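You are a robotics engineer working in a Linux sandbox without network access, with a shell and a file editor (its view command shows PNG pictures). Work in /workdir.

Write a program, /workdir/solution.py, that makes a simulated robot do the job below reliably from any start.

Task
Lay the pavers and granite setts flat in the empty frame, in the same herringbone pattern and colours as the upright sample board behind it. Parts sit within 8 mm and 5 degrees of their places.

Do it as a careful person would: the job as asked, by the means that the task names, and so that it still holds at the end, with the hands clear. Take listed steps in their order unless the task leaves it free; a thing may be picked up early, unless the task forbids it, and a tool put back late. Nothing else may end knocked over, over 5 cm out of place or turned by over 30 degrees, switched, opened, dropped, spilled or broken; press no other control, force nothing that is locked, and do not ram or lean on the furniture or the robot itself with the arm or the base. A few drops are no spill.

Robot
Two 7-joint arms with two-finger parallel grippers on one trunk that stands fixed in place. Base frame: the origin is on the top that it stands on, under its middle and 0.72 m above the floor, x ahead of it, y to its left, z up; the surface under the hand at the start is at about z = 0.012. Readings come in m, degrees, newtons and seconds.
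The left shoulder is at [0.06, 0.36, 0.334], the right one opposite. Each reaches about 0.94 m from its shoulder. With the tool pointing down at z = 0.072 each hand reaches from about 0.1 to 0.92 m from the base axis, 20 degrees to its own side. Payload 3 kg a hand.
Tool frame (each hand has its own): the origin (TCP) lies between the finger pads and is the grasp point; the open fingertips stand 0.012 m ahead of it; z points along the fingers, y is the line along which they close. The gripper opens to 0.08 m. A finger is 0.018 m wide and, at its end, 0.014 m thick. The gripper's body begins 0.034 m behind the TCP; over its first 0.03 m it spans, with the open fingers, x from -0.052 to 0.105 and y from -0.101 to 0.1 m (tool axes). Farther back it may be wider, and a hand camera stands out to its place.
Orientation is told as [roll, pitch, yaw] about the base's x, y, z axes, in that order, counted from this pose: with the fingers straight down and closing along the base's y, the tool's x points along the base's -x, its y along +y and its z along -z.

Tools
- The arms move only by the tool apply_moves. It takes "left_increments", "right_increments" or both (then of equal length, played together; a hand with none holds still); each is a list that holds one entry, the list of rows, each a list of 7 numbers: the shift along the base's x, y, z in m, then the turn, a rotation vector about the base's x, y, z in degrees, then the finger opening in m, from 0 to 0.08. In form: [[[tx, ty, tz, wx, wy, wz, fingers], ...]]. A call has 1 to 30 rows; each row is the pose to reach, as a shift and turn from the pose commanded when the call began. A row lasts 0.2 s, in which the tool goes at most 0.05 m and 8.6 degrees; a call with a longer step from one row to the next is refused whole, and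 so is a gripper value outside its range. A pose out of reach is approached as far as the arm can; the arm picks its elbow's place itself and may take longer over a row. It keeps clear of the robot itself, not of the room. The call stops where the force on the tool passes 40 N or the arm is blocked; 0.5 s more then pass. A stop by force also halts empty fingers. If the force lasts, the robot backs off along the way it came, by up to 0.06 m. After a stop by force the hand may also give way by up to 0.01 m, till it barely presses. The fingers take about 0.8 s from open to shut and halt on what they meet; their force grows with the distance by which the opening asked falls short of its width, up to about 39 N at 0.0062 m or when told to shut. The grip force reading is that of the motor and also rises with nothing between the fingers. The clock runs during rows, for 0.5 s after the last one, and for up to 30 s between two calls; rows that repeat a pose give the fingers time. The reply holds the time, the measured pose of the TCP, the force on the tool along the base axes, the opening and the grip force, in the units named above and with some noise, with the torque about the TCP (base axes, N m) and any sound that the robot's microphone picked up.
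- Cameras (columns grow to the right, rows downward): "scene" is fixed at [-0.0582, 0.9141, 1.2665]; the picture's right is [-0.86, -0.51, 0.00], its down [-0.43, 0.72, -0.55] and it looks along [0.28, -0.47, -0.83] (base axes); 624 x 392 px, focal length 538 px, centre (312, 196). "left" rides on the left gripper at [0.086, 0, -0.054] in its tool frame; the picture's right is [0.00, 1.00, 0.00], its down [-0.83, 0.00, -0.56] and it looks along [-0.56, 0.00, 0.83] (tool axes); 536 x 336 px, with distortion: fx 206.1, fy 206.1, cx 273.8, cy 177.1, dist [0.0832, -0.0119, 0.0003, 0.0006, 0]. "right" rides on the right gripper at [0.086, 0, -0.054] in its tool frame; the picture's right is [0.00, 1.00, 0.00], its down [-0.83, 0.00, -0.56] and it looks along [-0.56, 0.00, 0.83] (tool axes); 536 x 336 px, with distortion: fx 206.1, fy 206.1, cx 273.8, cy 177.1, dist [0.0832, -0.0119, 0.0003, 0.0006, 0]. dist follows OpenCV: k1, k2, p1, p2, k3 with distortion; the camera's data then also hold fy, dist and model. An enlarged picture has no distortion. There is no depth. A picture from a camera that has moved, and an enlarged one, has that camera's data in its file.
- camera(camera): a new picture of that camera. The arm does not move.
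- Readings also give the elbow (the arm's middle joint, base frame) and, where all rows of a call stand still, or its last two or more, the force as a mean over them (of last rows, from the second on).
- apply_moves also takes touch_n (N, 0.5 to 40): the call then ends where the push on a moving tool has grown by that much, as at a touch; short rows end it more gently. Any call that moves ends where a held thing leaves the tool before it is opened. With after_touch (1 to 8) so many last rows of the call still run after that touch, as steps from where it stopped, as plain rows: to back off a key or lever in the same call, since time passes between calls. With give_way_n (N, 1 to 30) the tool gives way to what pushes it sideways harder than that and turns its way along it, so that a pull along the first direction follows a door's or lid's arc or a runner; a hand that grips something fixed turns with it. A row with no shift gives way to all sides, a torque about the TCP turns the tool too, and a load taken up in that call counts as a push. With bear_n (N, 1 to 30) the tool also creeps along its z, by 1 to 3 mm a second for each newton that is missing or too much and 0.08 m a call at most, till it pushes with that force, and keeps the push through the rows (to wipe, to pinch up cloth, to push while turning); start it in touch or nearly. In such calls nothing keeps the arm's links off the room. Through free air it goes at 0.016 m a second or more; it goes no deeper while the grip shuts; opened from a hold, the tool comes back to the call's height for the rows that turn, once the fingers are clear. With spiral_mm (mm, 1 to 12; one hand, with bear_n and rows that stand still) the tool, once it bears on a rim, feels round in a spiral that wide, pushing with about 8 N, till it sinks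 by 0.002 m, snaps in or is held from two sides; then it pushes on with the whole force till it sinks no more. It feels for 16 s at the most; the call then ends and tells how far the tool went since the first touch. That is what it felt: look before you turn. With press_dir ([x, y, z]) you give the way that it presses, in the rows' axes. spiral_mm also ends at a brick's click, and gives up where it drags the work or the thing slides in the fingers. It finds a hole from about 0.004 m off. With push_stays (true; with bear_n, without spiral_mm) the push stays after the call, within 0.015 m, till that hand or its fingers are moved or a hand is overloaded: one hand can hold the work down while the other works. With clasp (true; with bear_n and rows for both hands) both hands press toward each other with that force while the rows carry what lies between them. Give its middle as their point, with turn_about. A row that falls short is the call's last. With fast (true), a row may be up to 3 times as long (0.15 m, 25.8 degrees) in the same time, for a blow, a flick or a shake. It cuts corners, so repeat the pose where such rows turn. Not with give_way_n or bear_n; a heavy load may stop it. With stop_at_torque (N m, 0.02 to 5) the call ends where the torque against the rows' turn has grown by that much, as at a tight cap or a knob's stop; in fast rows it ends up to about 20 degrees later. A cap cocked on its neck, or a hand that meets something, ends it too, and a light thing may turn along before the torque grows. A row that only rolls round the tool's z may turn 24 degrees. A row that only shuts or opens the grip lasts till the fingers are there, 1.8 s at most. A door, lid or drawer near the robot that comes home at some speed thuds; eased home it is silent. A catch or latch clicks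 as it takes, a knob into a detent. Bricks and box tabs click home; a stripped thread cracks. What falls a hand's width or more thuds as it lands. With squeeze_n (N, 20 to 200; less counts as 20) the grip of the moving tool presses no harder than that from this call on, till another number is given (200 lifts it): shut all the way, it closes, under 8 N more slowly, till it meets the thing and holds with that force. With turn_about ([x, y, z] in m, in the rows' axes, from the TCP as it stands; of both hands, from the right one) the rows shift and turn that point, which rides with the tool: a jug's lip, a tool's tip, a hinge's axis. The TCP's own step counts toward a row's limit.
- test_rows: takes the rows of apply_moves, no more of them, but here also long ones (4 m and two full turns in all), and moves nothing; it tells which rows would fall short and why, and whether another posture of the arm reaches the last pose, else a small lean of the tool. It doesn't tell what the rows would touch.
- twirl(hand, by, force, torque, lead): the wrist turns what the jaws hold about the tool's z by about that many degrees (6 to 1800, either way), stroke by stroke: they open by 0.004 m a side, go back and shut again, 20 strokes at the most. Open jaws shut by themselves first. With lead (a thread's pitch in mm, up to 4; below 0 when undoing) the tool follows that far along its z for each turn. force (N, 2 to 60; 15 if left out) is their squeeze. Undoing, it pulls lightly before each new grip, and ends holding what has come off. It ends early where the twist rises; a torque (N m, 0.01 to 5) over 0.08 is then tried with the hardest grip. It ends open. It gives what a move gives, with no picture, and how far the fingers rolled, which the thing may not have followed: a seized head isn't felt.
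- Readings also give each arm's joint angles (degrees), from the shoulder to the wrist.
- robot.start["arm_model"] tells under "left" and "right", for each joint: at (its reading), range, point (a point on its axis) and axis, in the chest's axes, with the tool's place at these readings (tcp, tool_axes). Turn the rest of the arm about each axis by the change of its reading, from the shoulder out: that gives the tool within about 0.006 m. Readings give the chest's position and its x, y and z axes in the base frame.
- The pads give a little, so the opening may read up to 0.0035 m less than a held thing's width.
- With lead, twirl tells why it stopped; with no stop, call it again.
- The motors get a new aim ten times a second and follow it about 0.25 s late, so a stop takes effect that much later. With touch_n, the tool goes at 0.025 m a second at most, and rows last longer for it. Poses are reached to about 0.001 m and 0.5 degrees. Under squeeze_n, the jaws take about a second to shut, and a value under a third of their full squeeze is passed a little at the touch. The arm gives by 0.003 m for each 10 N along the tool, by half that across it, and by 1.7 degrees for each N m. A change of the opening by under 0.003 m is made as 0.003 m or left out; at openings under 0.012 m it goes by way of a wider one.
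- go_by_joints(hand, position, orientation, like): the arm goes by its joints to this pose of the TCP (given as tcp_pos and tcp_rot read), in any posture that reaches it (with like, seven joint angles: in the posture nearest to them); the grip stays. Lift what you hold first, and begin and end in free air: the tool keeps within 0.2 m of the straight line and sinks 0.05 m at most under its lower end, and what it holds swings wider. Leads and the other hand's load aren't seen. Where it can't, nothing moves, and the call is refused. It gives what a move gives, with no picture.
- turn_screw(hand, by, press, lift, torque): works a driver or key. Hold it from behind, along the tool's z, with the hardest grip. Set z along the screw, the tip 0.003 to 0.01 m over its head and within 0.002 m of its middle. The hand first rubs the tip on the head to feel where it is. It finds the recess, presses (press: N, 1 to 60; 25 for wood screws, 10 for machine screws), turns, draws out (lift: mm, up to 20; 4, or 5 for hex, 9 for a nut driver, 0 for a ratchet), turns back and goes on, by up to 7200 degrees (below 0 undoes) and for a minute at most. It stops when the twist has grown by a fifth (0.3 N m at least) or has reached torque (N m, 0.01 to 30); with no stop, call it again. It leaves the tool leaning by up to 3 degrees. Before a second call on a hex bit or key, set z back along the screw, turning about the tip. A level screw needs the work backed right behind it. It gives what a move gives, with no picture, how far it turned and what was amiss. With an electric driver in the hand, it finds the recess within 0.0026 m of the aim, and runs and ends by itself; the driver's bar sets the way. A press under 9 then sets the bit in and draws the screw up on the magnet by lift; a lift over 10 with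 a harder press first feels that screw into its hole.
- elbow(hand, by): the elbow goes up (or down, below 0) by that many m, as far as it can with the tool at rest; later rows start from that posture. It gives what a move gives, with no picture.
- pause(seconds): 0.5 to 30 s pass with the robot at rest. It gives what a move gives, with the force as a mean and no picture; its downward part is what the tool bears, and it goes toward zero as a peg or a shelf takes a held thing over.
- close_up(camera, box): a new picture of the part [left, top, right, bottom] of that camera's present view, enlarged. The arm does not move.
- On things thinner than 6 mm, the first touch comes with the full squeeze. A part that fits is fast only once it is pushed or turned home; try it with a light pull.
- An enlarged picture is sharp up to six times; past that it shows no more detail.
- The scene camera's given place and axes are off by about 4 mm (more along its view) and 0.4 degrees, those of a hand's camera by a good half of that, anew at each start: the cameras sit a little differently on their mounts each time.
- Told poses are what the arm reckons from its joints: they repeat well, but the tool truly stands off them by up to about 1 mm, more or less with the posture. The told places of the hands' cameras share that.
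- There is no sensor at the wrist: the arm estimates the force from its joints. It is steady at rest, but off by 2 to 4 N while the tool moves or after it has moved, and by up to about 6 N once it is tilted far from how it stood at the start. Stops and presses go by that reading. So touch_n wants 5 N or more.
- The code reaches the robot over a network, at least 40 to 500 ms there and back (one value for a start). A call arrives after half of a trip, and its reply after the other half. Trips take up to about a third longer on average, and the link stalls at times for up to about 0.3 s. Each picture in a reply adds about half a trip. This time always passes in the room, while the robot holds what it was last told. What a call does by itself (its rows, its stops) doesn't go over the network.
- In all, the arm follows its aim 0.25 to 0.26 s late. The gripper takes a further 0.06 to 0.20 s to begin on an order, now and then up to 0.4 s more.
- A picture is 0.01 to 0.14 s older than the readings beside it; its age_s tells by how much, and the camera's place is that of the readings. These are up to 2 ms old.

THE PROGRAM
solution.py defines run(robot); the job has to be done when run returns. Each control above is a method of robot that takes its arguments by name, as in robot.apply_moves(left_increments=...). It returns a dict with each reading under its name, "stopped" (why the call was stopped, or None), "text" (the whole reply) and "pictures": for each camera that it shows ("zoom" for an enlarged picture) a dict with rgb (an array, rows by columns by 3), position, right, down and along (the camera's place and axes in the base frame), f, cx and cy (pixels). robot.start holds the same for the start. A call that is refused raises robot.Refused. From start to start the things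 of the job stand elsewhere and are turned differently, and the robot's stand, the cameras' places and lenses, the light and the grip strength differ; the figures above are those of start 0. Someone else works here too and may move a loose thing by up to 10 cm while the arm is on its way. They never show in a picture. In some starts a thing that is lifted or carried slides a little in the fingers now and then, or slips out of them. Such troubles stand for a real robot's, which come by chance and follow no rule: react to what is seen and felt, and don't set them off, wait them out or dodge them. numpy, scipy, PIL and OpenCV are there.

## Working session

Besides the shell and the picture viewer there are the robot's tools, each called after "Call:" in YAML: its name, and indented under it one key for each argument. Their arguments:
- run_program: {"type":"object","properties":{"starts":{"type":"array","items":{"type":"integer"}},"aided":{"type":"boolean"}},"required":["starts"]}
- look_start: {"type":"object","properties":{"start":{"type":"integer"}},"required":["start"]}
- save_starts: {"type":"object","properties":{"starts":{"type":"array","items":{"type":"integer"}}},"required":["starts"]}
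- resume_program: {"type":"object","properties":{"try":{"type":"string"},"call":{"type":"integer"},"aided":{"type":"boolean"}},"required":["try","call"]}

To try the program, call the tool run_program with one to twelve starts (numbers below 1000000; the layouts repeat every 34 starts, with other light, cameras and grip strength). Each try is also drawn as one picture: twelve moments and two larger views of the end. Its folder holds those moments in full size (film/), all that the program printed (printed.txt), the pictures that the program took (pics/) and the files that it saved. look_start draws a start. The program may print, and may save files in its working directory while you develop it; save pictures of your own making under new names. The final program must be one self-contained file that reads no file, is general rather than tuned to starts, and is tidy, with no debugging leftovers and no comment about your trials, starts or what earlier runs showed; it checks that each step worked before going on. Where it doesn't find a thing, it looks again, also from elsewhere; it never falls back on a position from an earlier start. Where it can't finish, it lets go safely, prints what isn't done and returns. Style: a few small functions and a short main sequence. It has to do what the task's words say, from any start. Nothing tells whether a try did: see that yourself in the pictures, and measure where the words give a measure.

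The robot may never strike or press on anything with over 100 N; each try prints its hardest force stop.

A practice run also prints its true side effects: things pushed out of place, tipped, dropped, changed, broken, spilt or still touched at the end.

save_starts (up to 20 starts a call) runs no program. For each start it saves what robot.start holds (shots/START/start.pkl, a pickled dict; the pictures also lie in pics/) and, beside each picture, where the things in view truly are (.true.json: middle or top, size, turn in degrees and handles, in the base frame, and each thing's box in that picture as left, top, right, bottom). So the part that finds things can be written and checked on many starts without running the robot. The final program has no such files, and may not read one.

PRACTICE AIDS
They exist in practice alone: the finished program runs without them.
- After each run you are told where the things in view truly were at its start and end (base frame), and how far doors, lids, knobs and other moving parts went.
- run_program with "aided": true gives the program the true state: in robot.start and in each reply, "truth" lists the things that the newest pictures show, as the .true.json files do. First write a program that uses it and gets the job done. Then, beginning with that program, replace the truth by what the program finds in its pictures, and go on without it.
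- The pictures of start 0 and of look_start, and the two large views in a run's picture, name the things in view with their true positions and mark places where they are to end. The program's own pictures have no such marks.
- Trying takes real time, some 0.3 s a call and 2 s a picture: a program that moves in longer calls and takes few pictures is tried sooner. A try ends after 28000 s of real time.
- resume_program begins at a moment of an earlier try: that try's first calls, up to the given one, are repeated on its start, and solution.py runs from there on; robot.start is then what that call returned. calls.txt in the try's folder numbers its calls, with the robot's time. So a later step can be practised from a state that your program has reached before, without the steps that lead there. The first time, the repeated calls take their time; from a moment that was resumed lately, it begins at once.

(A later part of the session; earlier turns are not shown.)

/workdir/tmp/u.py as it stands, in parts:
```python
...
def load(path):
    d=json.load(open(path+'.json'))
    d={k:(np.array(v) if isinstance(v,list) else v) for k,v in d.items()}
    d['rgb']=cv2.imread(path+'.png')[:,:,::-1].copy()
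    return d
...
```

View /workdir/tmp/m1.png

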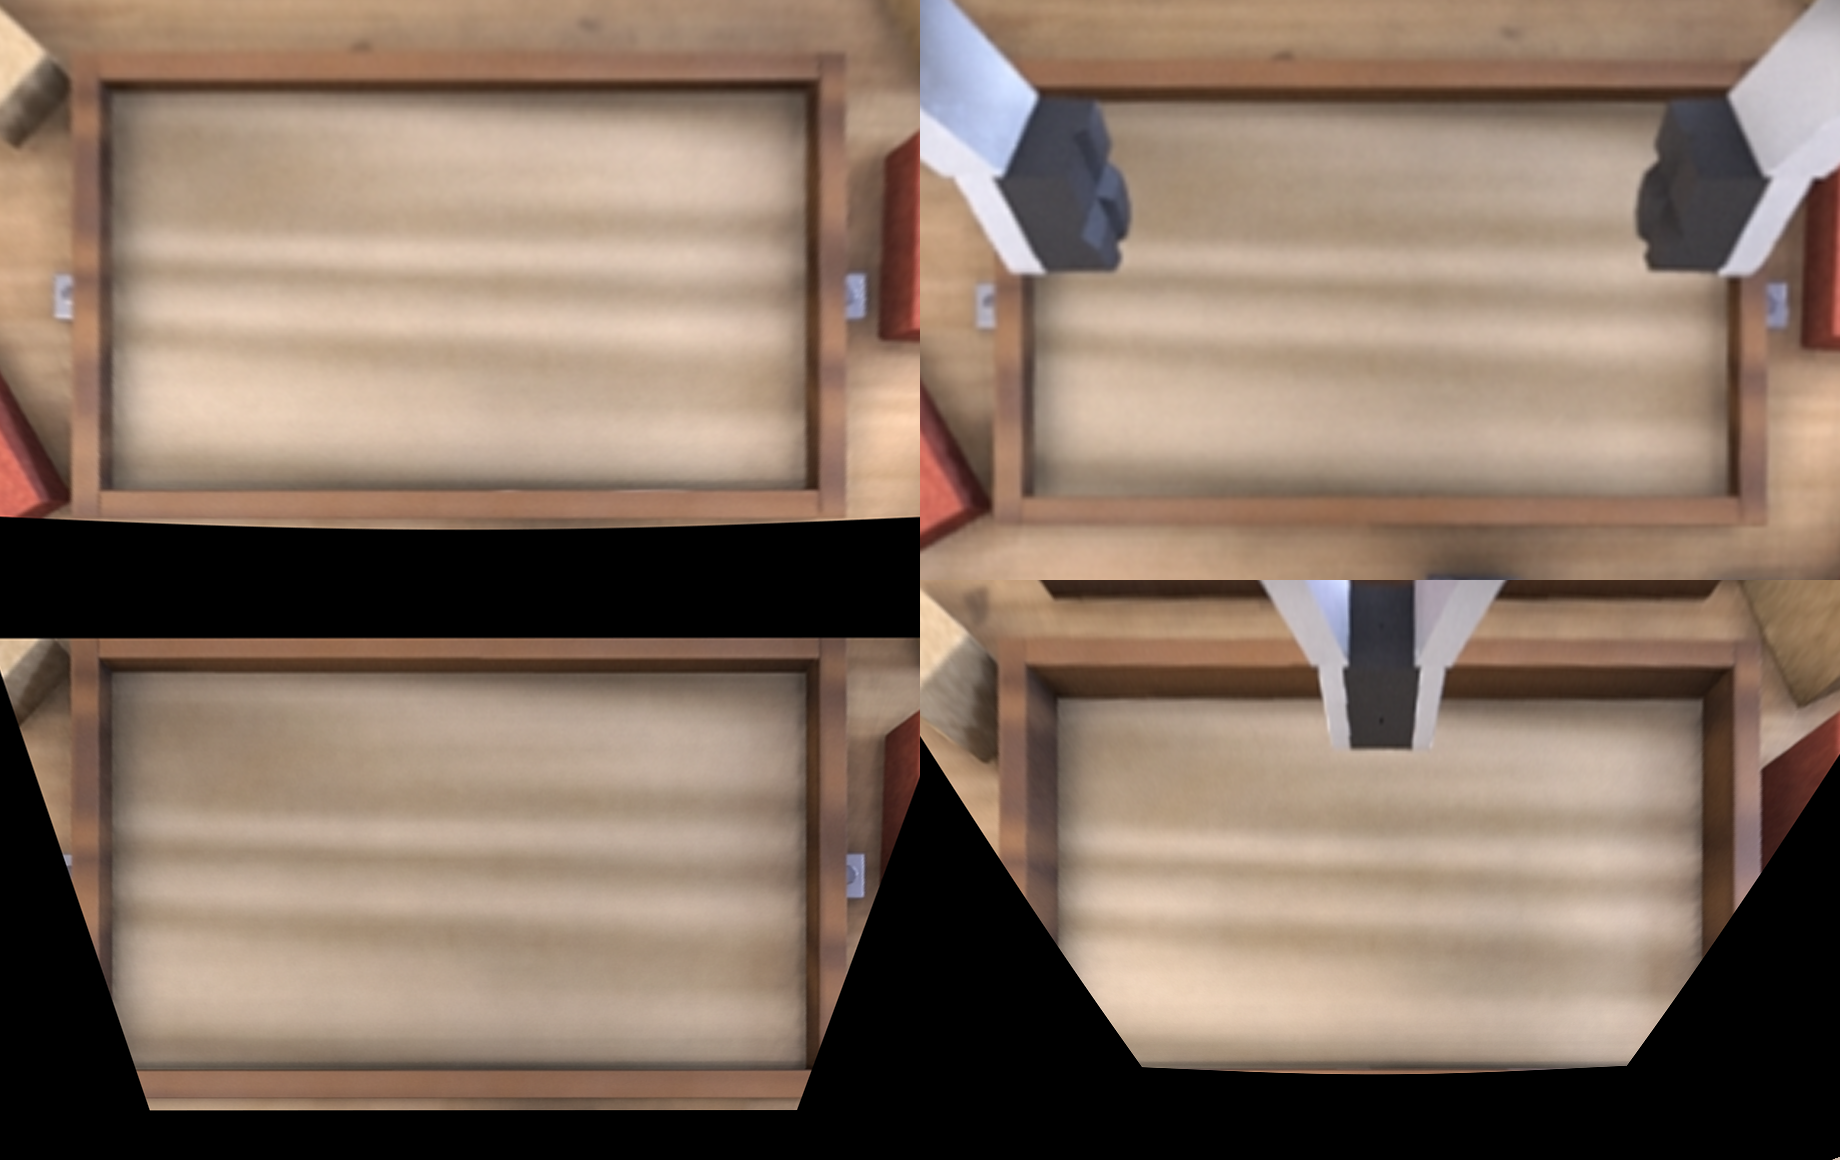

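```bash
cd /workdir; cat > tmp/a.py <<'E'
import json,numpy as np,itertools
def corners(t):
    a=np.radians(t['yaw']);R=np.array([[np.cos(a),-np.sin(a)],[np.sin(a),np.cos(a)]])
    l,w=t['size'][:2]
    return np.array(t['centre'][:2])+np.array([[l,w],[-l,w],[-l,-w],[l,-w]])/2@R.T
def pd(p,a,b):
    t=np.clip((p-a)@(b-a)/((b-a)@(b-a)),0,1);return np.linalg.norm(p-a-t*(b-a))
def gap(A,B):
    return min(min(pd(p,Q[i],Q[(i+1)%4]) for p in P for i in range(4)) for P,Q in((A,B),(B,A)))
for s in range(20):
    th={}
    for c in ['scene','left','right']:
        for t in json.load(open(f'shots/{s}/pics/000_{c}.true.json'))['things']:
            th[(t['name'],tuple(t['centre']))]=t
    T=list(th.values())
    g=sorted((round(gap(corners(a),corners(b))*1000),a['name'][0]+b['name'][0]) for a,b in itertools.combinations(T,2))
    db=sorted((round(1000*min(np.hypot(t['centre'][0]-.06,t['centre'][1]-y) for y in(.36,-.36))),t['name'][0]) for t in T)
    print(s,g[:6],db[:3],[round(t['yaw']) for t in T if t['name'][0]!='g'])
E
python3 tmp/a.py
cat > solution.py <<'E'
import numpy as np, time
from scipy.spatial.transform import Rotation as Rot

class A:
    def __init__(s,robot,hand):
        s.robot=robot;s.hand=hand;s.st=robot.start
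        s.p=np.array(s.st[hand+'_tcp_pos']);s.R=Rot.from_euler('xyz',s.st[hand+'_tcp_rot'],degrees=True)
    def move(s,pos,rpy,w,**kw):
        R1=Rot.from_euler('xyz',rpy,degrees=True)
        d=np.array(pos)-s.p; rv=(R1*s.R.inv()).as_rotvec(degrees=True)
        n=int(max(1,np.ceil(np.linalg.norm(d)/0.045),np.ceil(np.linalg.norm(rv)/8)))
        rows=[[*(d*min(1,(i+1)/n)),*(rv*min(1,(i+1)/n)),w] for i in range(n+2)]
        r=s.robot.apply_moves(**{s.hand+'_increments':[[[float(x) for x in q] for q in rows]]},**kw)
        s.p=np.array(pos,float);s.R=R1
        print(s.hand,pos,rpy,'->',r[s.hand+'_tcp_pos'],r[s.hand+'_tcp_rot'],r[s.hand+'_joint angles'],r['stopped'])
        return r
    def look(s):
        return s.robot.close_up(camera=s.hand,box=[0,0,536,336])

def run(robot):
    t0=time.time()
    L,R=A(robot,'left'),A(robot,'right')
    for a in (L,R):
        a.move([a.p[0]-0.03,a.p[1],0.37],[0,0,0],0.0)
    L.move([0.42,0.42,0.38],[0,15,0],0.0);L.look()
    R.move([0.42,-0.35,0.38],[0,15,0],0.0);R.look()
    for a,sg in ((R,-1),(L,1)):
        a.move([0.42,0.05,0.38],[0,15,0],0.0);a.look()
        a.move([0.45,0.05,0.30],[0,-20,0],0.0);a.look()
        a.move([0.36,0.05,0.20],[0,0,0],0.0);a.look()
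        a.move([0.36,0.05,0.11],[0,0,0],0.0);a.look()
        a.move([0.42,0.05+sg*0.08,0.13],[0,0,-sg*90],0.0);a.look()
        a.move([0.42,0.05+sg*0.10,0.24],[0,0,-sg*90],0.0);a.look()
        a.move([0.40,0.05-sg*0.08,0.20],[0,0,sg*50],0.0);a.look()
        a.move([0.42,0.42*sg,0.38],[0,0,0],0.0)
    print(time.time()-t0)
E
```

```text
0 [(17, 'rg'), (19, 'gg'), (25, 'gg'), (26, 'rb'), (27, 'rr'), (28, 'rg')] [(170, 'g'), (180, 'g'), (239, 'g')] [-10, 25, 1, -15, 30, -2, -37, 47, -18, -7, -26]
1 [(21, 'gg'), (24, 'gg'), (26, 'rr'), (28, 'rr'), (31, 'rg'), (31, 'rr')] [(180, 'g'), (217, 'g'), (292, 'r')] [171, -2, -10, 20, -9, 35, -13, -24, -4, -5, 4]
2 [(19, 'rb'), (22, 'bb'), (22, 'rr'), (25, 'bb'), (26, 'br'), (29, 'gg')] [(202, 'g'), (233, 'g'), (240, 'g')] [39, -10, 0, -55, -10, -33, 161, -8, -1, -22, -18]
3 [(19, 'gg'), (23, 'gg'), (25, 'rr'), (33, 'rr'), (43, 'bb'), (44, 'bb')] [(178, 'g'), (258, 'g'), (291, 'r')] [12, 1, -8, 29, 9, 7, 6, -36, -19, 6, 7]
4 [(18, 'rg'), (25, 'gg'), (28, 'bb'), (29, 'br'), (32, 'gg'), (33, 'gg')] [(190, 'g'), (215, 'g'), (243, 'g')] [22, 19, 12, 133, 4, -28, -10, -4, -6, 22, -13]
5 [(18, 'bb'), (19, 'gg'), (27, 'gg'), (34, 'rr'), (35, 'rr'), (37, 'rr')] [(186, 'g'), (283, 'r'), (286, 'b')] [-22, 17, 9, -100, -10, -4, 31, 26, -9, -27, -7]
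6 [(20, 'rr'), (21, 'gg'), (22, 'bb'), (27, 'gg'), (30, 'gg'), (37, 'br')] [(237, 'g'), (258, 'g'), (287, 'r')] [106, 5, 0, 18, -12, -4, -34, 18, -2, 27, 19]
7 [(16, 'gg'), (17, 'br'), (22, 'gg'), (22, 'gg'), (27, 'bb'), (28, 'gg')] [(231, 'g'), (278, 'b'), (294, 'r')] [-1, 1, 2, 35, 1, -12, -91, -27, 1, 24, -17]
8 [(24, 'bb'), (28, 'rr'), (30, 'gg'), (32, 'gg'), (37, 'br'), (38, 'gg')] [(188, 'g'), (221, 'g'), (265, 'g')] [1, 10, 10, -68, -3, -12, -43, 157, 3, 29, -1]
9 [(16, 'gg'), (31, 'gg'), (33, 'gg'), (36, 'gg'), (36, 'gg'), (39, 'bb')] [(207, 'g'), (262, 'r'), (274, 'g')] [-25, -18, 11, -34, 25, 7, -25, 100, -3, 16, 12]
10 [(17, 'bb'), (21, 'gg'), (23, 'rg'), (24, 'gg'), (24, 'rr'), (27, 'br')] [(198, 'g'), (247, 'g'), (309, 'r')] [-105, -9, 1, 142, 6, -36, -176, 22, 16, -19, 3]
11 [(18, 'rr'), (29, 'rg'), (32, 'gg'), (32, 'gg'), (34, 'br'), (37, 'gg')] [(210, 'g'), (244, 'b'), (285, 'g')] [-18, 0, 0, -1, 32, 0, -53, -33, 12, -24, -3]
12 [(22, 'bb'), (25, 'gg'), (26, 'br'), (28, 'gg'), (29, 'gg'), (29, 'rr')] [(190, 'g'), (238, 'b'), (244, 'g')] [7, 7, 10, -29, 14, -7, 23, -12, 1, 10, -4]
13 [(24, 'br'), (25, 'gg'), (27, 'rr'), (28, 'rr'), (30, 'gg'), (31, 'gg')] [(233, 'g'), (270, 'g'), (314, 'b')] [-32, -55, -3, 24, 3, 2, -2, -133, -3, -10, 0]
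14 [(19, 'rr'), (21, 'gg'), (22, 'gg'), (22, 'rr'), (24, 'rg'), (25, 'rb')] [(245, 'g'), (252, 'g'), (328, 'g')] [-101, 17, 3, -15, 15, -31, -131, 174, -4, 9, -1]
15 [(19, 'rb'), (22, 'gg'), (35, 'br'), (38, 'bb'), (38, 'gg'), (39, 'rr')] [(163, 'g'), (164, 'g'), (260, 'g')] [17, -8, 0, -5, -9, 30, 17, -24, 14, 19, 13]
16 [(18, 'rr'), (21, 'bb'), (22, 'gg'), (23, 'gg'), (24, 'gg'), (39, 'rr')] [(264, 'g'), (283, 'g'), (304, 'r')] [-13, -104, -12, -35, -5, 15, 13, 8, 2, -176, -7]
17 [(18, 'gg'), (20, 'bb'), (24, 'br'), (24, 'gg'), (24, 'rr'), (26, 'gg')] [(167, 'g'), (198, 'g'), (261, 'g')] [-11, -5, -11, 0, 11, 14, 17, 28, -24, 30, 1]
18 [(22, 'rr'), (23, 'gg'), (25, 'gg'), (29, 'gg'), (34, 'gg'), (35, 'gg')] [(185, 'g'), (246, 'g'), (285, 'g')] [15, -39, 5, -92, -18, 0, -122, -88, 10, 7, 7]
19 [(19, 'br'), (23, 'gg'), (25, 'bb'), (25, 'rr'), (30, 'rr'), (37, 'gg')] [(247, 'r'), (257, 'g'), (289, 'g')] [1, 11, 2, 155, 8, 1, -11, 16, -7, 32, 5]
```

Call:
run_program:
  starts: [0,1,2,3,4,5,6,7,8,9,10,11]
  aided: true

```text
start 0: the program ran to its end; ended at 52 s after 36 calls; force stops 0; side effects: none; picture: runs/004_start0/film.png
truly, at the start (base frame, m): granite sett middle [0.221, 0.184, 0.015], turned 72.0 degrees; beige paver middle [0.586, -0.324, 0.015], turned -10.0 degrees; beige paver middle [0.595, -0.106, 0.015], turned 25.0 degrees; granite sett middle [0.254, 0.102, 0.015], turned -92.0 degrees; red paver middle [0.415, 0.505, 0.015], turned 1.0 degrees; red paver middle [0.639, 0.537, 0.015], turned -15.0 degrees; red paver middle [0.347, 0.405, 0.015], turned 30.0 degrees; red paver middle [0.451, -0.104, 0.015], turned -2.0 degrees; granite sett middle [0.199, 0.262, 0.015], turned -104.0 degrees; beige paver middle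 [0.375, 0.606, 0.015], turned -37.0 degrees; beige paver middle [0.557, 0.41, 0.015], turned 47.0 degrees; beige paver middle [0.586, -0.219, 0.015], turned -18.0 degrees; granite sett middle [0.235, 0.401, 0.015], turned -74.0 degrees; red paver middle [0.422, -0.29, 0.015], turned -7.0 degrees; red paver middle [0.299, -0.137, 0.015], turned -26.0 degrees; granite sett middle [0.25, -0.05, 0.015], turned -90.0 degrees
truly, at the end (base frame, m): granite sett middle [0.221, 0.184, 0.015], turned 72.0 degrees; beige paver middle [0.586, -0.324, 0.015], turned -10.0 degrees; beige paver middle [0.595, -0.106, 0.015], turned 25.0 degrees; granite sett middle [0.254, 0.102, 0.015], turned -92.0 degrees; red paver middle [0.415, 0.505, 0.015], turned 1.0 degrees; red paver middle [0.639, 0.537, 0.015], turned -15.0 degrees; red paver middle [0.347, 0.405, 0.015], turned 30.0 degrees; red paver middle [0.451, -0.104, 0.015], turned -2.0 degrees; granite sett middle [0.199, 0.262, 0.015], turned -104.0 degrees; beige paver middle [0.375, 0.606, 0.015], turned -37.0 degrees; beige paver middle [0.557, 0.41, 0.015], turned 47.0 degrees; beige paver middle [0.586, -0.219, 0.015], turned -18.0 degrees; granite sett middle [0.226, 0.022, 0.015], turned -109.0 degrees; granite sett middle [0.235, 0.401, 0.015], turned -74.0 degrees; red paver middle [0.422, -0.29, 0.015], turned -7.0 degrees; red paver middle [0.299, -0.137, 0.015], turned -26.0 degrees
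np.float64(0.0642), 0.37] [0, 0, 0] -> [0.4505, 0.065, 0.3704] [0.0, -0.1, 0.0] [41.4, 3.5, 6.2, 108.5, -0.4, 68.0, 47.7] None
left [0.42, 0.42, 0.38] [0, 15, 0] -> [0.42, 0.4191, 0.3797] [0.2, 14.9, 0.2] [16.3, -26.6, -21.1, 134.4, -9.9, 85.9, 0.7] None
right [0.42, -0.35, 0.38] [0, 15, 0] -> [0.4194, -0.3496, 0.3804] [-0.1, 15.0, 0.2] [22.9, -26.9, -18.4, 135.0, -6.5, 85.8, 8.6] None
right [0.42, 0.05, 0.38] [0, 15, 0] -> [0.4198, 0.0507, 0.38] [0.0, 15.0, 0.1] [38.7, 4.4, 6.6, 104.4, 10.2, 82.0, 42.8] None
right [0.45, 0.05, 0.3] [0, -20, 0] -> [0.4497, 0.0506, 0.3005] [-0.2, -20.0, 0.0] [40.5, -0.3, 8.8, 127.7, -23.1, 41.7, 65.2] None
right [0.36, 0.05, 0.2] [0, 0, 0] -> [0.3593, 0.0505, 0.2002] [0.0, -0.3, 0.0] [41.9, 4.3, 12.0, 134.9, -1.8, 40.7, 55.2] None
right [0.36, 0.05, 0.11] [0, 0, 0] -> [0.36, 0.0502, 0.1096] [0.0, -0.3, 0.0] [46.5, 15.9, 6.9, 136.0, -4.5, 28.1, 57.1] None
right [0.42, -0.03, 0.13] [0, 0, 90] -> [0.4203, -0.0299, 0.1301] [-0.1, -0.2, 90.1] [23.6, 11.0, 18.1, 139.9, -6.7, 29.6, -42.9] None
right [0.42, -0.05, 0.24] [0, 0, 90] -> [0.4197, -0.0497, 0.2401] [-0.1, -0.2, 90.0] [21.6, -5.4, 19.2, 139.4, 2.7, 45.5, -51.2] None
right [0.4, 0.13, 0.2] [0, 0, -50] -> [0.4005, 0.1302, 0.1999] [-0.1, 0.0, -49.9] [38.9, 18.2, 17.1, 115.8, -7.1, 47.1, 109.9] None
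right [0.42, -0.42, 0.38] [0, 0, 0] -> [0.42, -0.4191, 0.3801] [0.0, -0.1, 0.0] [16.8, -37.8, -22.1, 144.4, -14.1, 71.7, 3.5] None
left [0.42, 0.05, 0.38] [0, 15, 0] -> [0.4198, 0.0498, 0.3794] [0.2, 14.9, 0.2] [33.2, -7.1, 3.8, 117.9, 9.3, 81.4, 34.7] None
left [0.45, 0.05, 0.3] [0, -20, 0] -> [0.4494, 0.0504, 0.3] [0.2, -20.1, -0.1] [29.3, -12.6, 11.5, 142.4, -18.2, 36.0, 54.2] None
left [0.36, 0.05, 0.2] [0, 0, 0] -> [0.3593, 0.0499, 0.2002] [0.0, -0.3, -0.1] [35.7, -7.6, 10.5, 149.4, 1.9, 37.9, 44.6] None
left [0.36, 0.05, 0.11] [0, 0, 0] -> [0.3596, 0.0496, 0.1098] [0.0, -0.3, -0.1] [35.0, 6.6, 10.5, 150.7, -3.7, 22.7, 48.7] None
left [0.42, 0.13, 0.13] [0, 0, -90] -> [0.4198, 0.1297, 0.1296] [-0.1, -0.1, -89.8] [20.5, 2.7, 11.9, 151.4, -1.0, 25.9, -56.6] None
left [0.42, 0.15000000000000002, 0.24] [0, 0, -90] -> [0.4191, 0.1503, 0.2398] [0.0, -0.1, -89.8] [24.1, -15.0, 6.3, 150.0, 2.5, 44.9, -61.4] None
left [0.4, -0.03, 0.2] [0, 0, 50] -> [0.3999, -0.0297, 0.1999] [0.1, 0.1, 49.9] [25.1, 6.2, 23.8, 132.8, -3.6, 41.6, 101.4] None
left [0.42, 0.42, 0.38] [0, 0, 0] -> [0.4199, 0.4203, 0.3799] [0.1, 0.1, 0.2] [10.1, -36.2, -16.6, 144.4, -10.4, 71.1, 0.2] None
82.94363856315613

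start 1: the program ran to its end; ended at 56 s after 36 calls; force stops 0; side effects: none; picture: runs/004_start1/film.png
truly, at the start (base frame, m): granite sett middle [0.212, 0.085, 0.015], turned -82.0 degrees; beige paver middle [0.591, -0.412, 0.015], turned 171.0 degrees; beige paver middle [0.605, -0.191, 0.015], turned -2.0 degrees; granite sett middle [0.234, 0.012, 0.015], turned -84.0 degrees; red paver middle [0.353, 0.408, 0.015], turned -10.0 degrees; red paver middle [0.601, 0.484, 0.015], turned 20.0 degrees; red paver middle [0.35, 0.326, 0.015], turned -9.0 degrees; red paver middle [0.373, -0.207, 0.015], turned 35.0 degrees; granite sett middle [0.223, 0.216, 0.015], turned -114.0 degrees; beige paver middle [0.449, 0.526, 0.015], turned -13.0 degrees; beige paver middle [0.607, 0.349, 0.015], turned -24.0 degrees; beige paver middle [0.593, -0.3, 0.015], turned -4.0 degrees; granite sett middle [0.26, -0.059, 0.015], turned -89.0 degrees; granite sett middle [0.24, 0.361, 0.015], turned 169.0 degrees; red paver middle [0.433, -0.388, 0.015], turned -5.0 degrees; red paver middle [0.35, -0.31, 0.015], turned 4.0 degrees
truly, at the end (base frame, m): granite sett middle [0.212, 0.085, 0.015], turned -82.0 degrees; beige paver middle [0.591, -0.412, 0.015], turned 171.0 degrees; beige paver middle [0.605, -0.191, 0.015], turned -2.0 degrees; granite sett middle [0.234, 0.012, 0.015], turned -84.0 degrees; red paver middle [0.353, 0.408, 0.015], turned -10.0 degrees; red paver middle [0.601, 0.484, 0.015], turned 20.0 degrees; red paver middle [0.35, 0.326, 0.015], turned -9.0 degrees; red paver middle [0.373, -0.207, 0.015], turned 35.0 degrees; granite sett middle [0.223, 0.216, 0.015], turned -114.0 degrees; beige paver middle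 [0.449, 0.526, 0.015], turned -13.0 degrees; beige paver middle [0.607, 0.349, 0.015], turned -24.0 degrees; beige paver middle [0.593, -0.3, 0.015], turned -4.0 degrees; granite sett middle [0.26, -0.059, 0.015], turned -89.0 degrees; granite sett middle [0.24, 0.361, 0.015], turned 169.0 degrees; red paver middle [0.433, -0.388, 0.015], turned -5.0 degrees; red paver middle [0.35, -0.31, 0.015], turned 4.0 degrees
), np.float64(-0.1012), 0.37] [0, 0, 0] -> [0.5119, -0.1015, 0.3706] [-0.1, 0.0, -0.1] [23.5, -6.2, 6.1, 119.9, 0.7, 66.2, 29.3] None
left [0.42, 0.42, 0.38] [0, 15, 0] -> [0.4199, 0.4199, 0.38] [0.0, 14.9, -0.1] [-3.1, -24.8, -4.5, 134.5, -3.7, 84.9, -6.3] None
right [0.42, -0.35, 0.38] [0, 15, 0] -> [0.4194, -0.3499, 0.3802] [-0.1, 14.9, -0.1] [11.9, -25.9, -9.1, 135.2, -3.0, 85.2, 5.0] None
right [0.42, 0.05, 0.38] [0, 15, 0] -> [0.42, 0.0503, 0.3799] [-0.1, 14.9, -0.1] [28.8, 4.4, 16.8, 104.7, 9.3, 81.8, 43.6] None
right [0.45, 0.05, 0.3] [0, -20, 0] -> [0.4501, 0.0497, 0.3] [0.2, -19.8, 0.0] [30.6, -0.3, 18.5, 127.9, -22.5, 41.2, 64.7] None
right [0.36, 0.05, 0.2] [0, 0, 0] -> [0.3593, 0.0498, 0.1998] [0.1, -0.3, 0.1] [32.4, 4.4, 21.5, 135.1, -2.8, 40.6, 55.9] None
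right [0.36, 0.05, 0.11] [0, 0, 0] -> [0.359, 0.0499, 0.1098] [-0.1, -0.2, 0.1] [36.7, 16.4, 16.3, 135.9, -9.9, 28.7, 61.0] None
right [0.42, -0.03, 0.13] [0, 0, 90] -> [0.4199, -0.03, 0.1303] [-0.2, 0.0, 90.1] [12.7, 11.9, 28.6, 139.8, -11.6, 30.1, -39.3] None
right [0.42, -0.05, 0.24] [0, 0, 90] -> [0.419, -0.05, 0.2403] [-0.2, 0.0, 90.1] [10.0, -6.1, 30.8, 139.5, 4.2, 45.6, -52.4] None
right [0.4, 0.13, 0.2] [0, 0, -50] -> [0.3998, 0.1298, 0.2004] [0.1, 0.0, -49.9] [30.8, 19.0, 25.5, 116.1, -11.0, 47.1, 112.5] None
right [0.42, -0.42, 0.38] [0, 0, 0] -> [0.4201, -0.4199, 0.3796] [0.3, 0.0, -0.1] [6.9, -35.8, -14.1, 144.5, -8.3, 70.7, -1.7] None
left [0.42, 0.05, 0.38] [0, 15, 0] -> [0.4196, 0.0496, 0.3797] [0.0, 14.9, -0.1] [13.7, -7.8, 22.3, 117.9, 11.6, 81.8, 32.5] None
left [0.45, 0.05, 0.3] [0, -20, 0] -> [0.4497, 0.0503, 0.3003] [0.2, -19.9, 0.1] [10.4, -14.3, 30.3, 142.4, -10.3, 35.3, 48.7] None
left [0.36, 0.05, 0.2] [0, 0, 0] -> [0.3598, 0.05, 0.2005] [-0.2, 0.0, 0.2] [17.7, -8.5, 28.9, 149.2, 6.8, 38.3, 41.2] None
left [0.36, 0.05, 0.11] [0, 0, 0] -> [0.3598, 0.0498, 0.11] [-0.2, 0.0, 0.2] [16.6, 7.5, 27.7, 150.5, -8.6, 23.0, 52.3] None
left [0.42, 0.13, 0.13] [0, 0, -90] -> [0.4199, 0.1302, 0.1299] [-0.1, 0.1, -90.0] [1.1, 3.1, 30.8, 151.3, -3.6, 26.3, -54.9] None
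left [0.42, 0.15000000000000002, 0.24] [0, 0, -90] -> [0.4199, 0.1498, 0.2403] [-0.2, 0.1, -89.9] [2.9, -16.5, 27.9, 149.5, 10.7, 45.8, -67.7] None
left [0.4, -0.03, 0.2] [0, 0, 50] -> [0.4, -0.0305, 0.2] [-0.2, -0.1, 50.1] [-0.2, 8.7, 49.2, 132.8, -10.1, 41.8, 106.3] None
left [0.42, 0.42, 0.38] [0, 0, 0] -> [0.4193, 0.4196, 0.3795] [-0.1, -0.1, 0.1] [-10.3, -34.9, 0.7, 144.9, 0.6, 69.9, -9.9] None
93.69805026054382

start 2: the program ran to its end; ended at 61 s after 36 calls; force stops 0; side effects: none; picture: runs/004_start2/film.png
truly, at the start (base frame, m): granite sett middle [0.226, 0.186, 0.015], turned -93.0 degrees; beige paver middle [0.539, -0.306, 0.015], turned 39.0 degrees; beige paver middle [0.54, -0.124, 0.015], turned -10.0 degrees; granite sett middle [0.259, 0.106, 0.015], turned -76.0 degrees; red paver middle [0.39, 0.498, 0.015], turned 0.0 degrees; red paver middle [0.592, 0.567, 0.015], turned -55.0 degrees; red paver middle [0.389, 0.418, 0.015], turned -10.0 degrees; red paver middle [0.409, -0.099, 0.015], turned -33.0 degrees; granite sett middle [0.247, 0.283, 0.015], turned -75.0 degrees; beige paver middle [0.47, 0.6, 0.015], turned 161.0 degrees; beige paver middle [0.623, 0.388, 0.015], turned -8.0 degrees; beige paver middle [0.543, -0.207, 0.015], turned -1.0 degrees; granite sett middle [0.24, 0.018, 0.015], turned -75.0 degrees; granite sett middle [0.277, 0.446, 0.015], turned -155.0 degrees; red paver middle [0.362, -0.313, 0.015], turned -22.0 degrees; red paver middle [0.369, -0.209, 0.015], turned -18.0 degrees
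truly, at the end (base frame, m): granite sett middle [0.226, 0.186, 0.015], turned -93.0 degrees; beige paver middle [0.539, -0.306, 0.015], turned 39.0 degrees; beige paver middle [0.54, -0.124, 0.015], turned -10.0 degrees; granite sett middle [0.259, 0.106, 0.015], turned -76.0 degrees; red paver middle [0.39, 0.498, 0.015], turned 0.0 degrees; red paver middle [0.592, 0.567, 0.015], turned -55.0 degrees; red paver middle [0.389, 0.418, 0.015], turned -10.0 degrees; red paver middle [0.409, -0.099, 0.015], turned -33.0 degrees; granite sett middle [0.247, 0.283, 0.015], turned -75.0 degrees; beige paver middle [0.47, 0.6, 0.015], turned 161.0 degrees; beige paver middle [0.623, 0.388, 0.015], turned -8.0 degrees; beige paver middle [0.543, -0.207, 0.015], turned -1.0 degrees; granite sett middle [0.24, 0.018, 0.015], turned -75.0 degrees; granite sett middle [0.277, 0.446, 0.015], turned -155.0 degrees; red paver middle [0.362, -0.313, 0.015], turned -22.0 degrees; red paver middle [0.369, -0.209, 0.015], turned -18.0 degrees
64(0.0321), 0.37] [0, 0, 0] -> [0.6118, 0.0324, 0.3702] [0.0, -0.1, -0.2] [30.5, 22.5, 6.2, 82.4, -2.5, 75.2, 37.0] None
left [0.42, 0.42, 0.38] [0, 15, 0] -> [0.4197, 0.4201, 0.3803] [0.0, 15.0, 0.0] [-16.8, -24.8, 7.3, 134.4, 0.4, 85.0, -10.5] None
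right [0.42, -0.35, 0.38] [0, 15, 0] -> [0.4196, -0.3499, 0.3795] [0.0, 15.2, 0.1] [11.9, -25.6, -9.1, 135.1, -2.8, 85.4, 4.7] None
right [0.42, 0.05, 0.38] [0, 15, 0] -> [0.4196, 0.0505, 0.3799] [0.0, 15.1, 0.1] [28.8, 4.6, 16.8, 104.5, 9.5, 81.9, 43.4] None
right [0.45, 0.05, 0.3] [0, -20, 0] -> [0.4497, 0.0501, 0.2998] [-0.1, -20.0, 0.2] [30.7, -0.3, 18.5, 127.8, -22.9, 41.5, 64.9] None
right [0.36, 0.05, 0.2] [0, 0, 0] -> [0.3597, 0.0498, 0.2] [-0.1, 0.2, 0.1] [32.4, 4.7, 21.4, 134.7, -2.4, 41.2, 55.4] None
right [0.36, 0.05, 0.11] [0, 0, 0] -> [0.3595, 0.05, 0.1101] [-0.1, 0.2, 0.1] [37.0, 16.4, 15.9, 135.7, -9.1, 28.9, 60.2] None
right [0.42, -0.03, 0.13] [0, 0, 90] -> [0.4203, -0.0298, 0.1295] [0.1, -0.1, 89.9] [13.3, 12.1, 28.0, 139.6, -10.9, 30.2, -39.7] None
right [0.42, -0.05, 0.24] [0, 0, 90] -> [0.4196, -0.0493, 0.2398] [0.1, -0.1, 89.9] [10.6, -5.8, 30.1, 139.2, 4.3, 45.8, -52.3] None
right [0.4, 0.13, 0.2] [0, 0, -50] -> [0.3999, 0.1303, 0.2002] [0.2, 0.1, -49.9] [31.4, 18.9, 24.9, 116.1, -10.7, 46.9, 112.3] None
right [0.42, -0.42, 0.38] [0, 0, 0] -> [0.419, -0.4198, 0.3801] [0.1, -0.1, 0.0] [7.2, -36.1, -14.3, 144.7, -8.8, 70.7, -1.5] None
left [0.42, 0.05, 0.38] [0, 15, 0] -> [0.4196, 0.0503, 0.3794] [0.0, 15.0, 0.0] [0.4, -8.8, 34.7, 117.9, 13.5, 82.2, 30.9] None
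left [0.45, 0.05, 0.3] [0, -20, 0] -> [0.4496, 0.0499, 0.2996] [-0.2, -20.2, 0.4] [-5.1, -17.8, 46.0, 143.0, -0.6, 34.1, 42.0] None
left [0.36, 0.05, 0.2] [0, 0, 0] -> [0.359, 0.0503, 0.1999] [-0.1, -0.1, 0.2] [2.5, -10.4, 44.6, 149.2, 11.7, 38.7, 37.7] None
left [0.36, 0.05, 0.11] [0, 0, 0] -> [0.3596, 0.0504, 0.1098] [-0.1, -0.1, 0.2] [0.7, 9.1, 42.5, 150.3, -15.6, 23.6, 57.4] None
left [0.42, 0.13, 0.13] [0, 0, -90] -> [0.42, 0.1301, 0.1302] [0.0, -0.1, -90.0] [-21.0, 4.3, 52.2, 151.3, -7.5, 26.2, -52.0] None
left [0.42, 0.15000000000000002, 0.24] [0, 0, -90] -> [0.4196, 0.15, 0.2396] [0.0, 0.0, -89.8] [-18.3, -22.1, 49.4, 149.1, 22.7, 48.0, -76.6] None
left [0.4, -0.03, 0.2] [0, 0, 50] -> [0.3995, -0.0295, 0.1992] [0.0, 0.0, 50.1] [-51.1, -39.5, 96.7, 129.5, 49.0, 56.7, 65.4] None
left [0.42, 0.42, 0.38] [0, 0, 0] -> [0.4193, 0.4203, 0.3797] [0.0, -0.1, -0.1] [-37.0, -38.2, 23.1, 144.5, 14.8, 71.9, -23.2] None
84.89521741867065

start 3: the program ran to its end; ended at 60 s after 36 calls; force stops 0; side effects: none; picture: runs/004_start3/film.png
truly, at the start (base frame, m): granite sett middle [0.236, 0.082, 0.015], turned -78.0 degrees; beige paver middle [0.562, -0.423, 0.015], turned 12.0 degrees; beige paver middle [0.541, -0.195, 0.015], turned 1.0 degrees; granite sett middle [0.254, 0.01, 0.015], turned -93.0 degrees; red paver middle [0.412, 0.402, 0.015], turned -8.0 degrees; red paver middle [0.572, 0.507, 0.015], turned 29.0 degrees; red paver middle [0.359, 0.3, 0.015], turned 9.0 degrees; red paver middle [0.377, -0.232, 0.015], turned 7.0 degrees; granite sett middle [0.23, 0.166, 0.015], turned -117.0 degrees; beige paver middle [0.404, 0.53, 0.015], turned 6.0 degrees; beige paver middle [0.634, 0.324, 0.015], turned -36.0 degrees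; beige paver middle [0.561, -0.305, 0.015], turned -19.0 degrees; granite sett middle [0.21, -0.092, 0.015], turned -118.0 degrees; granite sett middle [0.232, 0.316, 0.015], turned 163.0 degrees; red paver middle [0.349, -0.395, 0.015], turned 6.0 degrees; red paver middle [0.364, -0.309, 0.015], turned 7.0 degrees
truly, at the end (base frame, m): granite sett middle [0.236, 0.082, 0.015], turned -78.0 degrees; beige paver middle [0.562, -0.423, 0.015], turned 12.0 degrees; beige paver middle [0.541, -0.195, 0.015], turned 1.0 degrees; granite sett middle [0.254, 0.01, 0.015], turned -93.0 degrees; red paver middle [0.412, 0.402, 0.015], turned -8.0 degrees; red paver middle [0.572, 0.507, 0.015], turned 29.0 degrees; red paver middle [0.359, 0.3, 0.015], turned 9.0 degrees; red paver middle [0.377, -0.232, 0.015], turned 7.0 degrees; granite sett middle [0.23, 0.166, 0.015], turned -117.0 degrees; beige paver middle [0.404, 0.53, 0.015], turned 6.0 degrees; beige paver middle [0.634, 0.324, 0.015], turned -36.0 degrees; beige paver middle [0.561, -0.305, 0.015], turned -19.0 degrees; granite sett middle [0.21, -0.092, 0.015], turned -118.0 degrees; granite sett middle [0.232, 0.316, 0.015], turned 163.0 degrees; red paver middle [0.349, -0.395, 0.015], turned 6.0 degrees; red paver middle [0.364, -0.309, 0.015], turned 7.0 degrees
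(-0.1315), 0.37] [0, 0, 0] -> [0.5324, -0.1321, 0.3698] [0.1, 0.2, 0.0] [19.9, -5.4, 5.6, 119.2, 0.7, 66.3, 25.3] None
left [0.42, 0.42, 0.38] [0, 15, 0] -> [0.4198, 0.4203, 0.3799] [0.0, 15.0, 0.0] [-9.2, -24.6, 0.8, 134.5, -1.9, 84.9, -8.1] None
right [0.42, -0.35, 0.38] [0, 15, 0] -> [0.4198, -0.3502, 0.3799] [-0.2, 15.0, 0.0] [10.0, -25.6, -7.5, 135.1, -2.4, 85.3, 4.3] None
right [0.42, 0.05, 0.38] [0, 15, 0] -> [0.4196, 0.0502, 0.3797] [-0.2, 15.0, -0.1] [27.2, 4.6, 18.5, 104.6, 9.2, 81.8, 43.7] None
right [0.45, 0.05, 0.3] [0, -20, 0] -> [0.4498, 0.0501, 0.2997] [0.1, -19.9, -0.2] [29.0, -0.3, 20.2, 127.8, -22.7, 41.4, 65.1] None
right [0.36, 0.05, 0.2] [0, 0, 0] -> [0.3599, 0.0496, 0.1999] [0.0, 0.1, -0.1] [30.6, 4.7, 23.1, 134.7, -2.6, 41.1, 55.7] None
right [0.36, 0.05, 0.11] [0, 0, 0] -> [0.3599, 0.0499, 0.1098] [0.0, 0.1, -0.1] [32.7, 16.9, 19.9, 135.7, -11.6, 29.0, 62.1] None
right [0.42, -0.03, 0.13] [0, 0, 90] -> [0.4201, -0.0306, 0.1298] [0.1, -0.2, 89.9] [8.0, 12.6, 33.0, 139.7, -13.1, 30.3, -38.1] None
right [0.42, -0.05, 0.24] [0, 0, 90] -> [0.4199, -0.0499, 0.2402] [0.1, -0.2, 89.9] [4.8, -6.2, 35.9, 139.3, 5.4, 45.8, -53.1] None
right [0.4, 0.13, 0.2] [0, 0, -50] -> [0.3996, 0.1297, 0.1999] [0.0, -0.1, -50.2] [27.8, 19.6, 28.7, 115.9, -12.7, 47.4, 114.0] None
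right [0.42, -0.42, 0.38] [0, 0, 0] -> [0.4197, -0.4196, 0.3801] [-0.1, -0.1, 0.0] [4.2, -35.6, -11.5, 144.7, -7.2, 70.4, -2.9] None
left [0.42, 0.05, 0.38] [0, 15, 0] -> [0.4194, 0.0501, 0.3803] [0.1, 15.0, 0.0] [7.9, -8.2, 27.8, 117.8, 12.4, 82.1, 31.9] None
left [0.45, 0.05, 0.3] [0, -20, 0] -> [0.4503, 0.0503, 0.2998] [-0.1, -20.1, 0.0] [4.8, -15.3, 35.9, 142.8, -7.2, 34.4, 46.2] None
left [0.36, 0.05, 0.2] [0, 0, 0] -> [0.3596, 0.05, 0.1999] [0.1, 0.0, 0.1] [12.2, -8.9, 34.5, 149.1, 8.0, 38.5, 40.3] None
left [0.36, 0.05, 0.11] [0, 0, 0] -> [0.36, 0.0497, 0.1096] [0.0, -0.1, 0.1] [11.0, 8.0, 33.0, 150.3, -11.2, 23.3, 54.1] None
left [0.42, 0.13, 0.13] [0, 0, -90] -> [0.4204, 0.1303, 0.1296] [0.0, -0.1, -90.0] [-5.9, 3.4, 37.6, 151.4, -4.6, 26.0, -54.3] None
left [0.42, 0.15000000000000002, 0.24] [0, 0, -90] -> [0.4193, 0.1495, 0.2404] [0.0, -0.1, -90.0] [-6.5, -18.5, 37.5, 149.5, 15.6, 46.3, -71.3] None
left [0.4, -0.03, 0.2] [0, 0, 50] -> [0.3997, -0.0295, 0.1996] [0.3, 0.0, 49.8] [-11.6, 11.8, 60.6, 132.4, -15.1, 43.0, 109.5] None
left [0.42, 0.42, 0.38] [0, 0, 0] -> [0.4198, 0.4202, 0.3801] [0.0, -0.1, 0.2] [-18.6, -35.2, 7.8, 144.8, 4.7, 70.1, -13.7] None
83.6194531917572

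start 4: the program ran to its end; ended at 51 s after 36 calls; force stops 0; side effects: none; picture: runs/004_start4/film.png
truly, at the start (base frame, m): granite sett middle [0.237, 0.194, 0.015], turned -94.0 degrees; beige paver middle [0.575, -0.31, 0.015], turned 22.0 degrees; beige paver middle [0.56, -0.106, 0.015], turned 19.0 degrees; granite sett middle [0.262, 0.11, 0.015], turned -95.0 degrees; red paver middle [0.416, 0.503, 0.015], turned 12.0 degrees; red paver middle [0.553, 0.541, 0.015], turned 133.0 degrees; red paver middle [0.369, 0.407, 0.015], turned 4.0 degrees; red paver middle [0.419, -0.105, 0.015], turned -28.0 degrees; granite sett middle [0.232, 0.28, 0.015], turned -85.0 degrees; beige paver middle [0.366, 0.604, 0.015], turned -10.0 degrees; beige paver middle [0.529, 0.409, 0.015], turned -4.0 degrees; beige paver middle [0.555, -0.211, 0.015], turned -6.0 degrees; granite sett middle [0.255, 0.034, 0.015], turned -93.0 degrees; granite sett middle [0.274, 0.383, 0.015], turned -93.0 degrees; red paver middle [0.378, -0.33, 0.015], turned 22.0 degrees; red paver middle [0.365, -0.208, 0.015], turned -13.0 degrees
truly, at the end (base frame, m): granite sett middle [0.237, 0.194, 0.015], turned -94.0 degrees; beige paver middle [0.575, -0.31, 0.015], turned 22.0 degrees; beige paver middle [0.56, -0.106, 0.015], turned 19.0 degrees; granite sett middle [0.262, 0.11, 0.015], turned -95.0 degrees; red paver middle [0.416, 0.503, 0.015], turned 12.0 degrees; red paver middle [0.553, 0.541, 0.015], turned 133.0 degrees; red paver middle [0.369, 0.407, 0.015], turned 4.0 degrees; red paver middle [0.419, -0.105, 0.015], turned -28.0 degrees; granite sett middle [0.232, 0.28, 0.015], turned -85.0 degrees; beige paver middle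 [0.366, 0.604, 0.015], turned -10.0 degrees; beige paver middle [0.529, 0.409, 0.015], turned -4.0 degrees; beige paver middle [0.555, -0.211, 0.015], turned -6.0 degrees; granite sett middle [0.255, 0.034, 0.015], turned -93.0 degrees; granite sett middle [0.274, 0.383, 0.015], turned -93.0 degrees; red paver middle [0.378, -0.33, 0.015], turned 22.0 degrees; red paver middle [0.365, -0.208, 0.015], turned -13.0 degrees
37] [0, 0, 0] -> [0.5278, 0.0422, 0.3706] [0.0, 0.1, 0.0] [36.1, 10.7, 5.0, 98.9, -0.9, 70.5, 41.3] None
left [0.42, 0.42, 0.38] [0, 15, 0] -> [0.4197, 0.4193, 0.3799] [0.0, 14.7, -0.2] [-25.4, -25.8, 14.9, 134.8, 3.2, 84.7, -13.6] None
right [0.42, -0.35, 0.38] [0, 15, 0] -> [0.4196, -0.3494, 0.38] [0.2, 15.1, 0.1] [18.7, -26.3, -15.0, 135.0, -4.9, 85.6, 7.0] None
right [0.42, 0.05, 0.38] [0, 15, 0] -> [0.4201, 0.0503, 0.38] [0.1, 15.1, 0.2] [35.0, 4.5, 10.4, 104.5, 10.0, 81.9, 42.9] None
right [0.45, 0.05, 0.3] [0, -20, 0] -> [0.45, 0.0502, 0.2998] [-0.2, -20.0, 0.1] [36.9, -0.2, 12.4, 127.7, -23.0, 41.6, 65.1] None
right [0.36, 0.05, 0.2] [0, 0, 0] -> [0.3603, 0.0504, 0.2002] [0.1, -0.2, 0.1] [38.3, 4.5, 15.4, 134.7, -2.0, 40.8, 55.2] None
right [0.36, 0.05, 0.11] [0, 0, 0] -> [0.3601, 0.0501, 0.1096] [0.0, -0.2, 0.1] [42.2, 16.1, 11.0, 135.9, -6.6, 28.3, 58.5] None
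right [0.42, -0.03, 0.13] [0, 0, 90] -> [0.4203, -0.0296, 0.1299] [0.0, -0.1, 90.1] [19.1, 11.5, 22.5, 139.6, -8.6, 30.0, -41.5] None
right [0.42, -0.05, 0.24] [0, 0, 90] -> [0.4202, -0.0499, 0.2402] [0.0, -0.1, 90.1] [16.7, -5.5, 23.9, 139.2, 3.3, 45.8, -51.8] None
right [0.4, 0.13, 0.2] [0, 0, -50] -> [0.4003, 0.1303, 0.2004] [-0.1, 0.0, -50.0] [35.6, 18.5, 20.6, 115.8, -8.8, 47.3, 111.1] None
right [0.42, -0.42, 0.38] [0, 0, 0] -> [0.42, -0.4194, 0.3804] [0.0, 0.1, -0.2] [11.9, -36.6, -18.0, 144.4, -11.2, 71.3, 1.1] None
left [0.42, 0.05, 0.38] [0, 15, 0] -> [0.4194, 0.0503, 0.3803] [-0.1, 15.1, -0.1] [-12.4, -10.6, 46.4, 117.6, 15.9, 83.1, 28.7] None
left [0.45, 0.05, 0.3] [0, -20, 0] -> [0.4496, 0.0504, 0.3002] [-0.1, -20.0, 0.1] [-15.3, -22.1, 56.2, 142.7, 9.2, 34.8, 34.6] None
left [0.36, 0.05, 0.2] [0, 0, 0] -> [0.3589, 0.0501, 0.2005] [-0.1, -0.2, 0.1] [-8.6, -13.2, 56.2, 149.0, 17.2, 39.5, 33.6] None
left [0.36, 0.05, 0.11] [0, 0, 0] -> [0.3599, 0.0496, 0.1102] [0.1, -0.1, 0.1] [-11.1, 11.8, 53.2, 149.7, -23.2, 25.0, 62.8] None
left [0.42, 0.13, 0.13] [0, 0, -90] -> [0.4198, 0.1306, 0.1305] [-0.1, 0.2, -89.8] [-51.1, 18.2, 78.3, 149.4, -35.5, 32.0, -31.9] None
left [0.42, 0.15000000000000002, 0.24] [0, 0, -90] -> [0.4199, 0.15, 0.2396] [0.1, 0.1, -89.9] [-84.7, 33.4, 114.8, 147.6, -38.0, 54.5, -31.2] None
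left [0.4, -0.03, 0.2] [0, 0, 50] -> [0.3996, -0.0297, 0.1998] [0.1, -0.2, 50.1] [-74.2, -10.5, 123.1, 132.6, 12.8, 42.4, 89.9] None
left [0.42, 0.42, 0.38] [0, 0, 0] -> [0.4194, 0.4208, 0.3798] [-0.1, 0.0, 0.3] [-117.3, 66.0, 128.9, 140.6, -45.3, 92.7, 33.3] None
78.011146068573

start 5: the program ran to its end; ended at 61 s after 36 calls; force stops 0; side effects: none; picture: runs/004_start5/film.png
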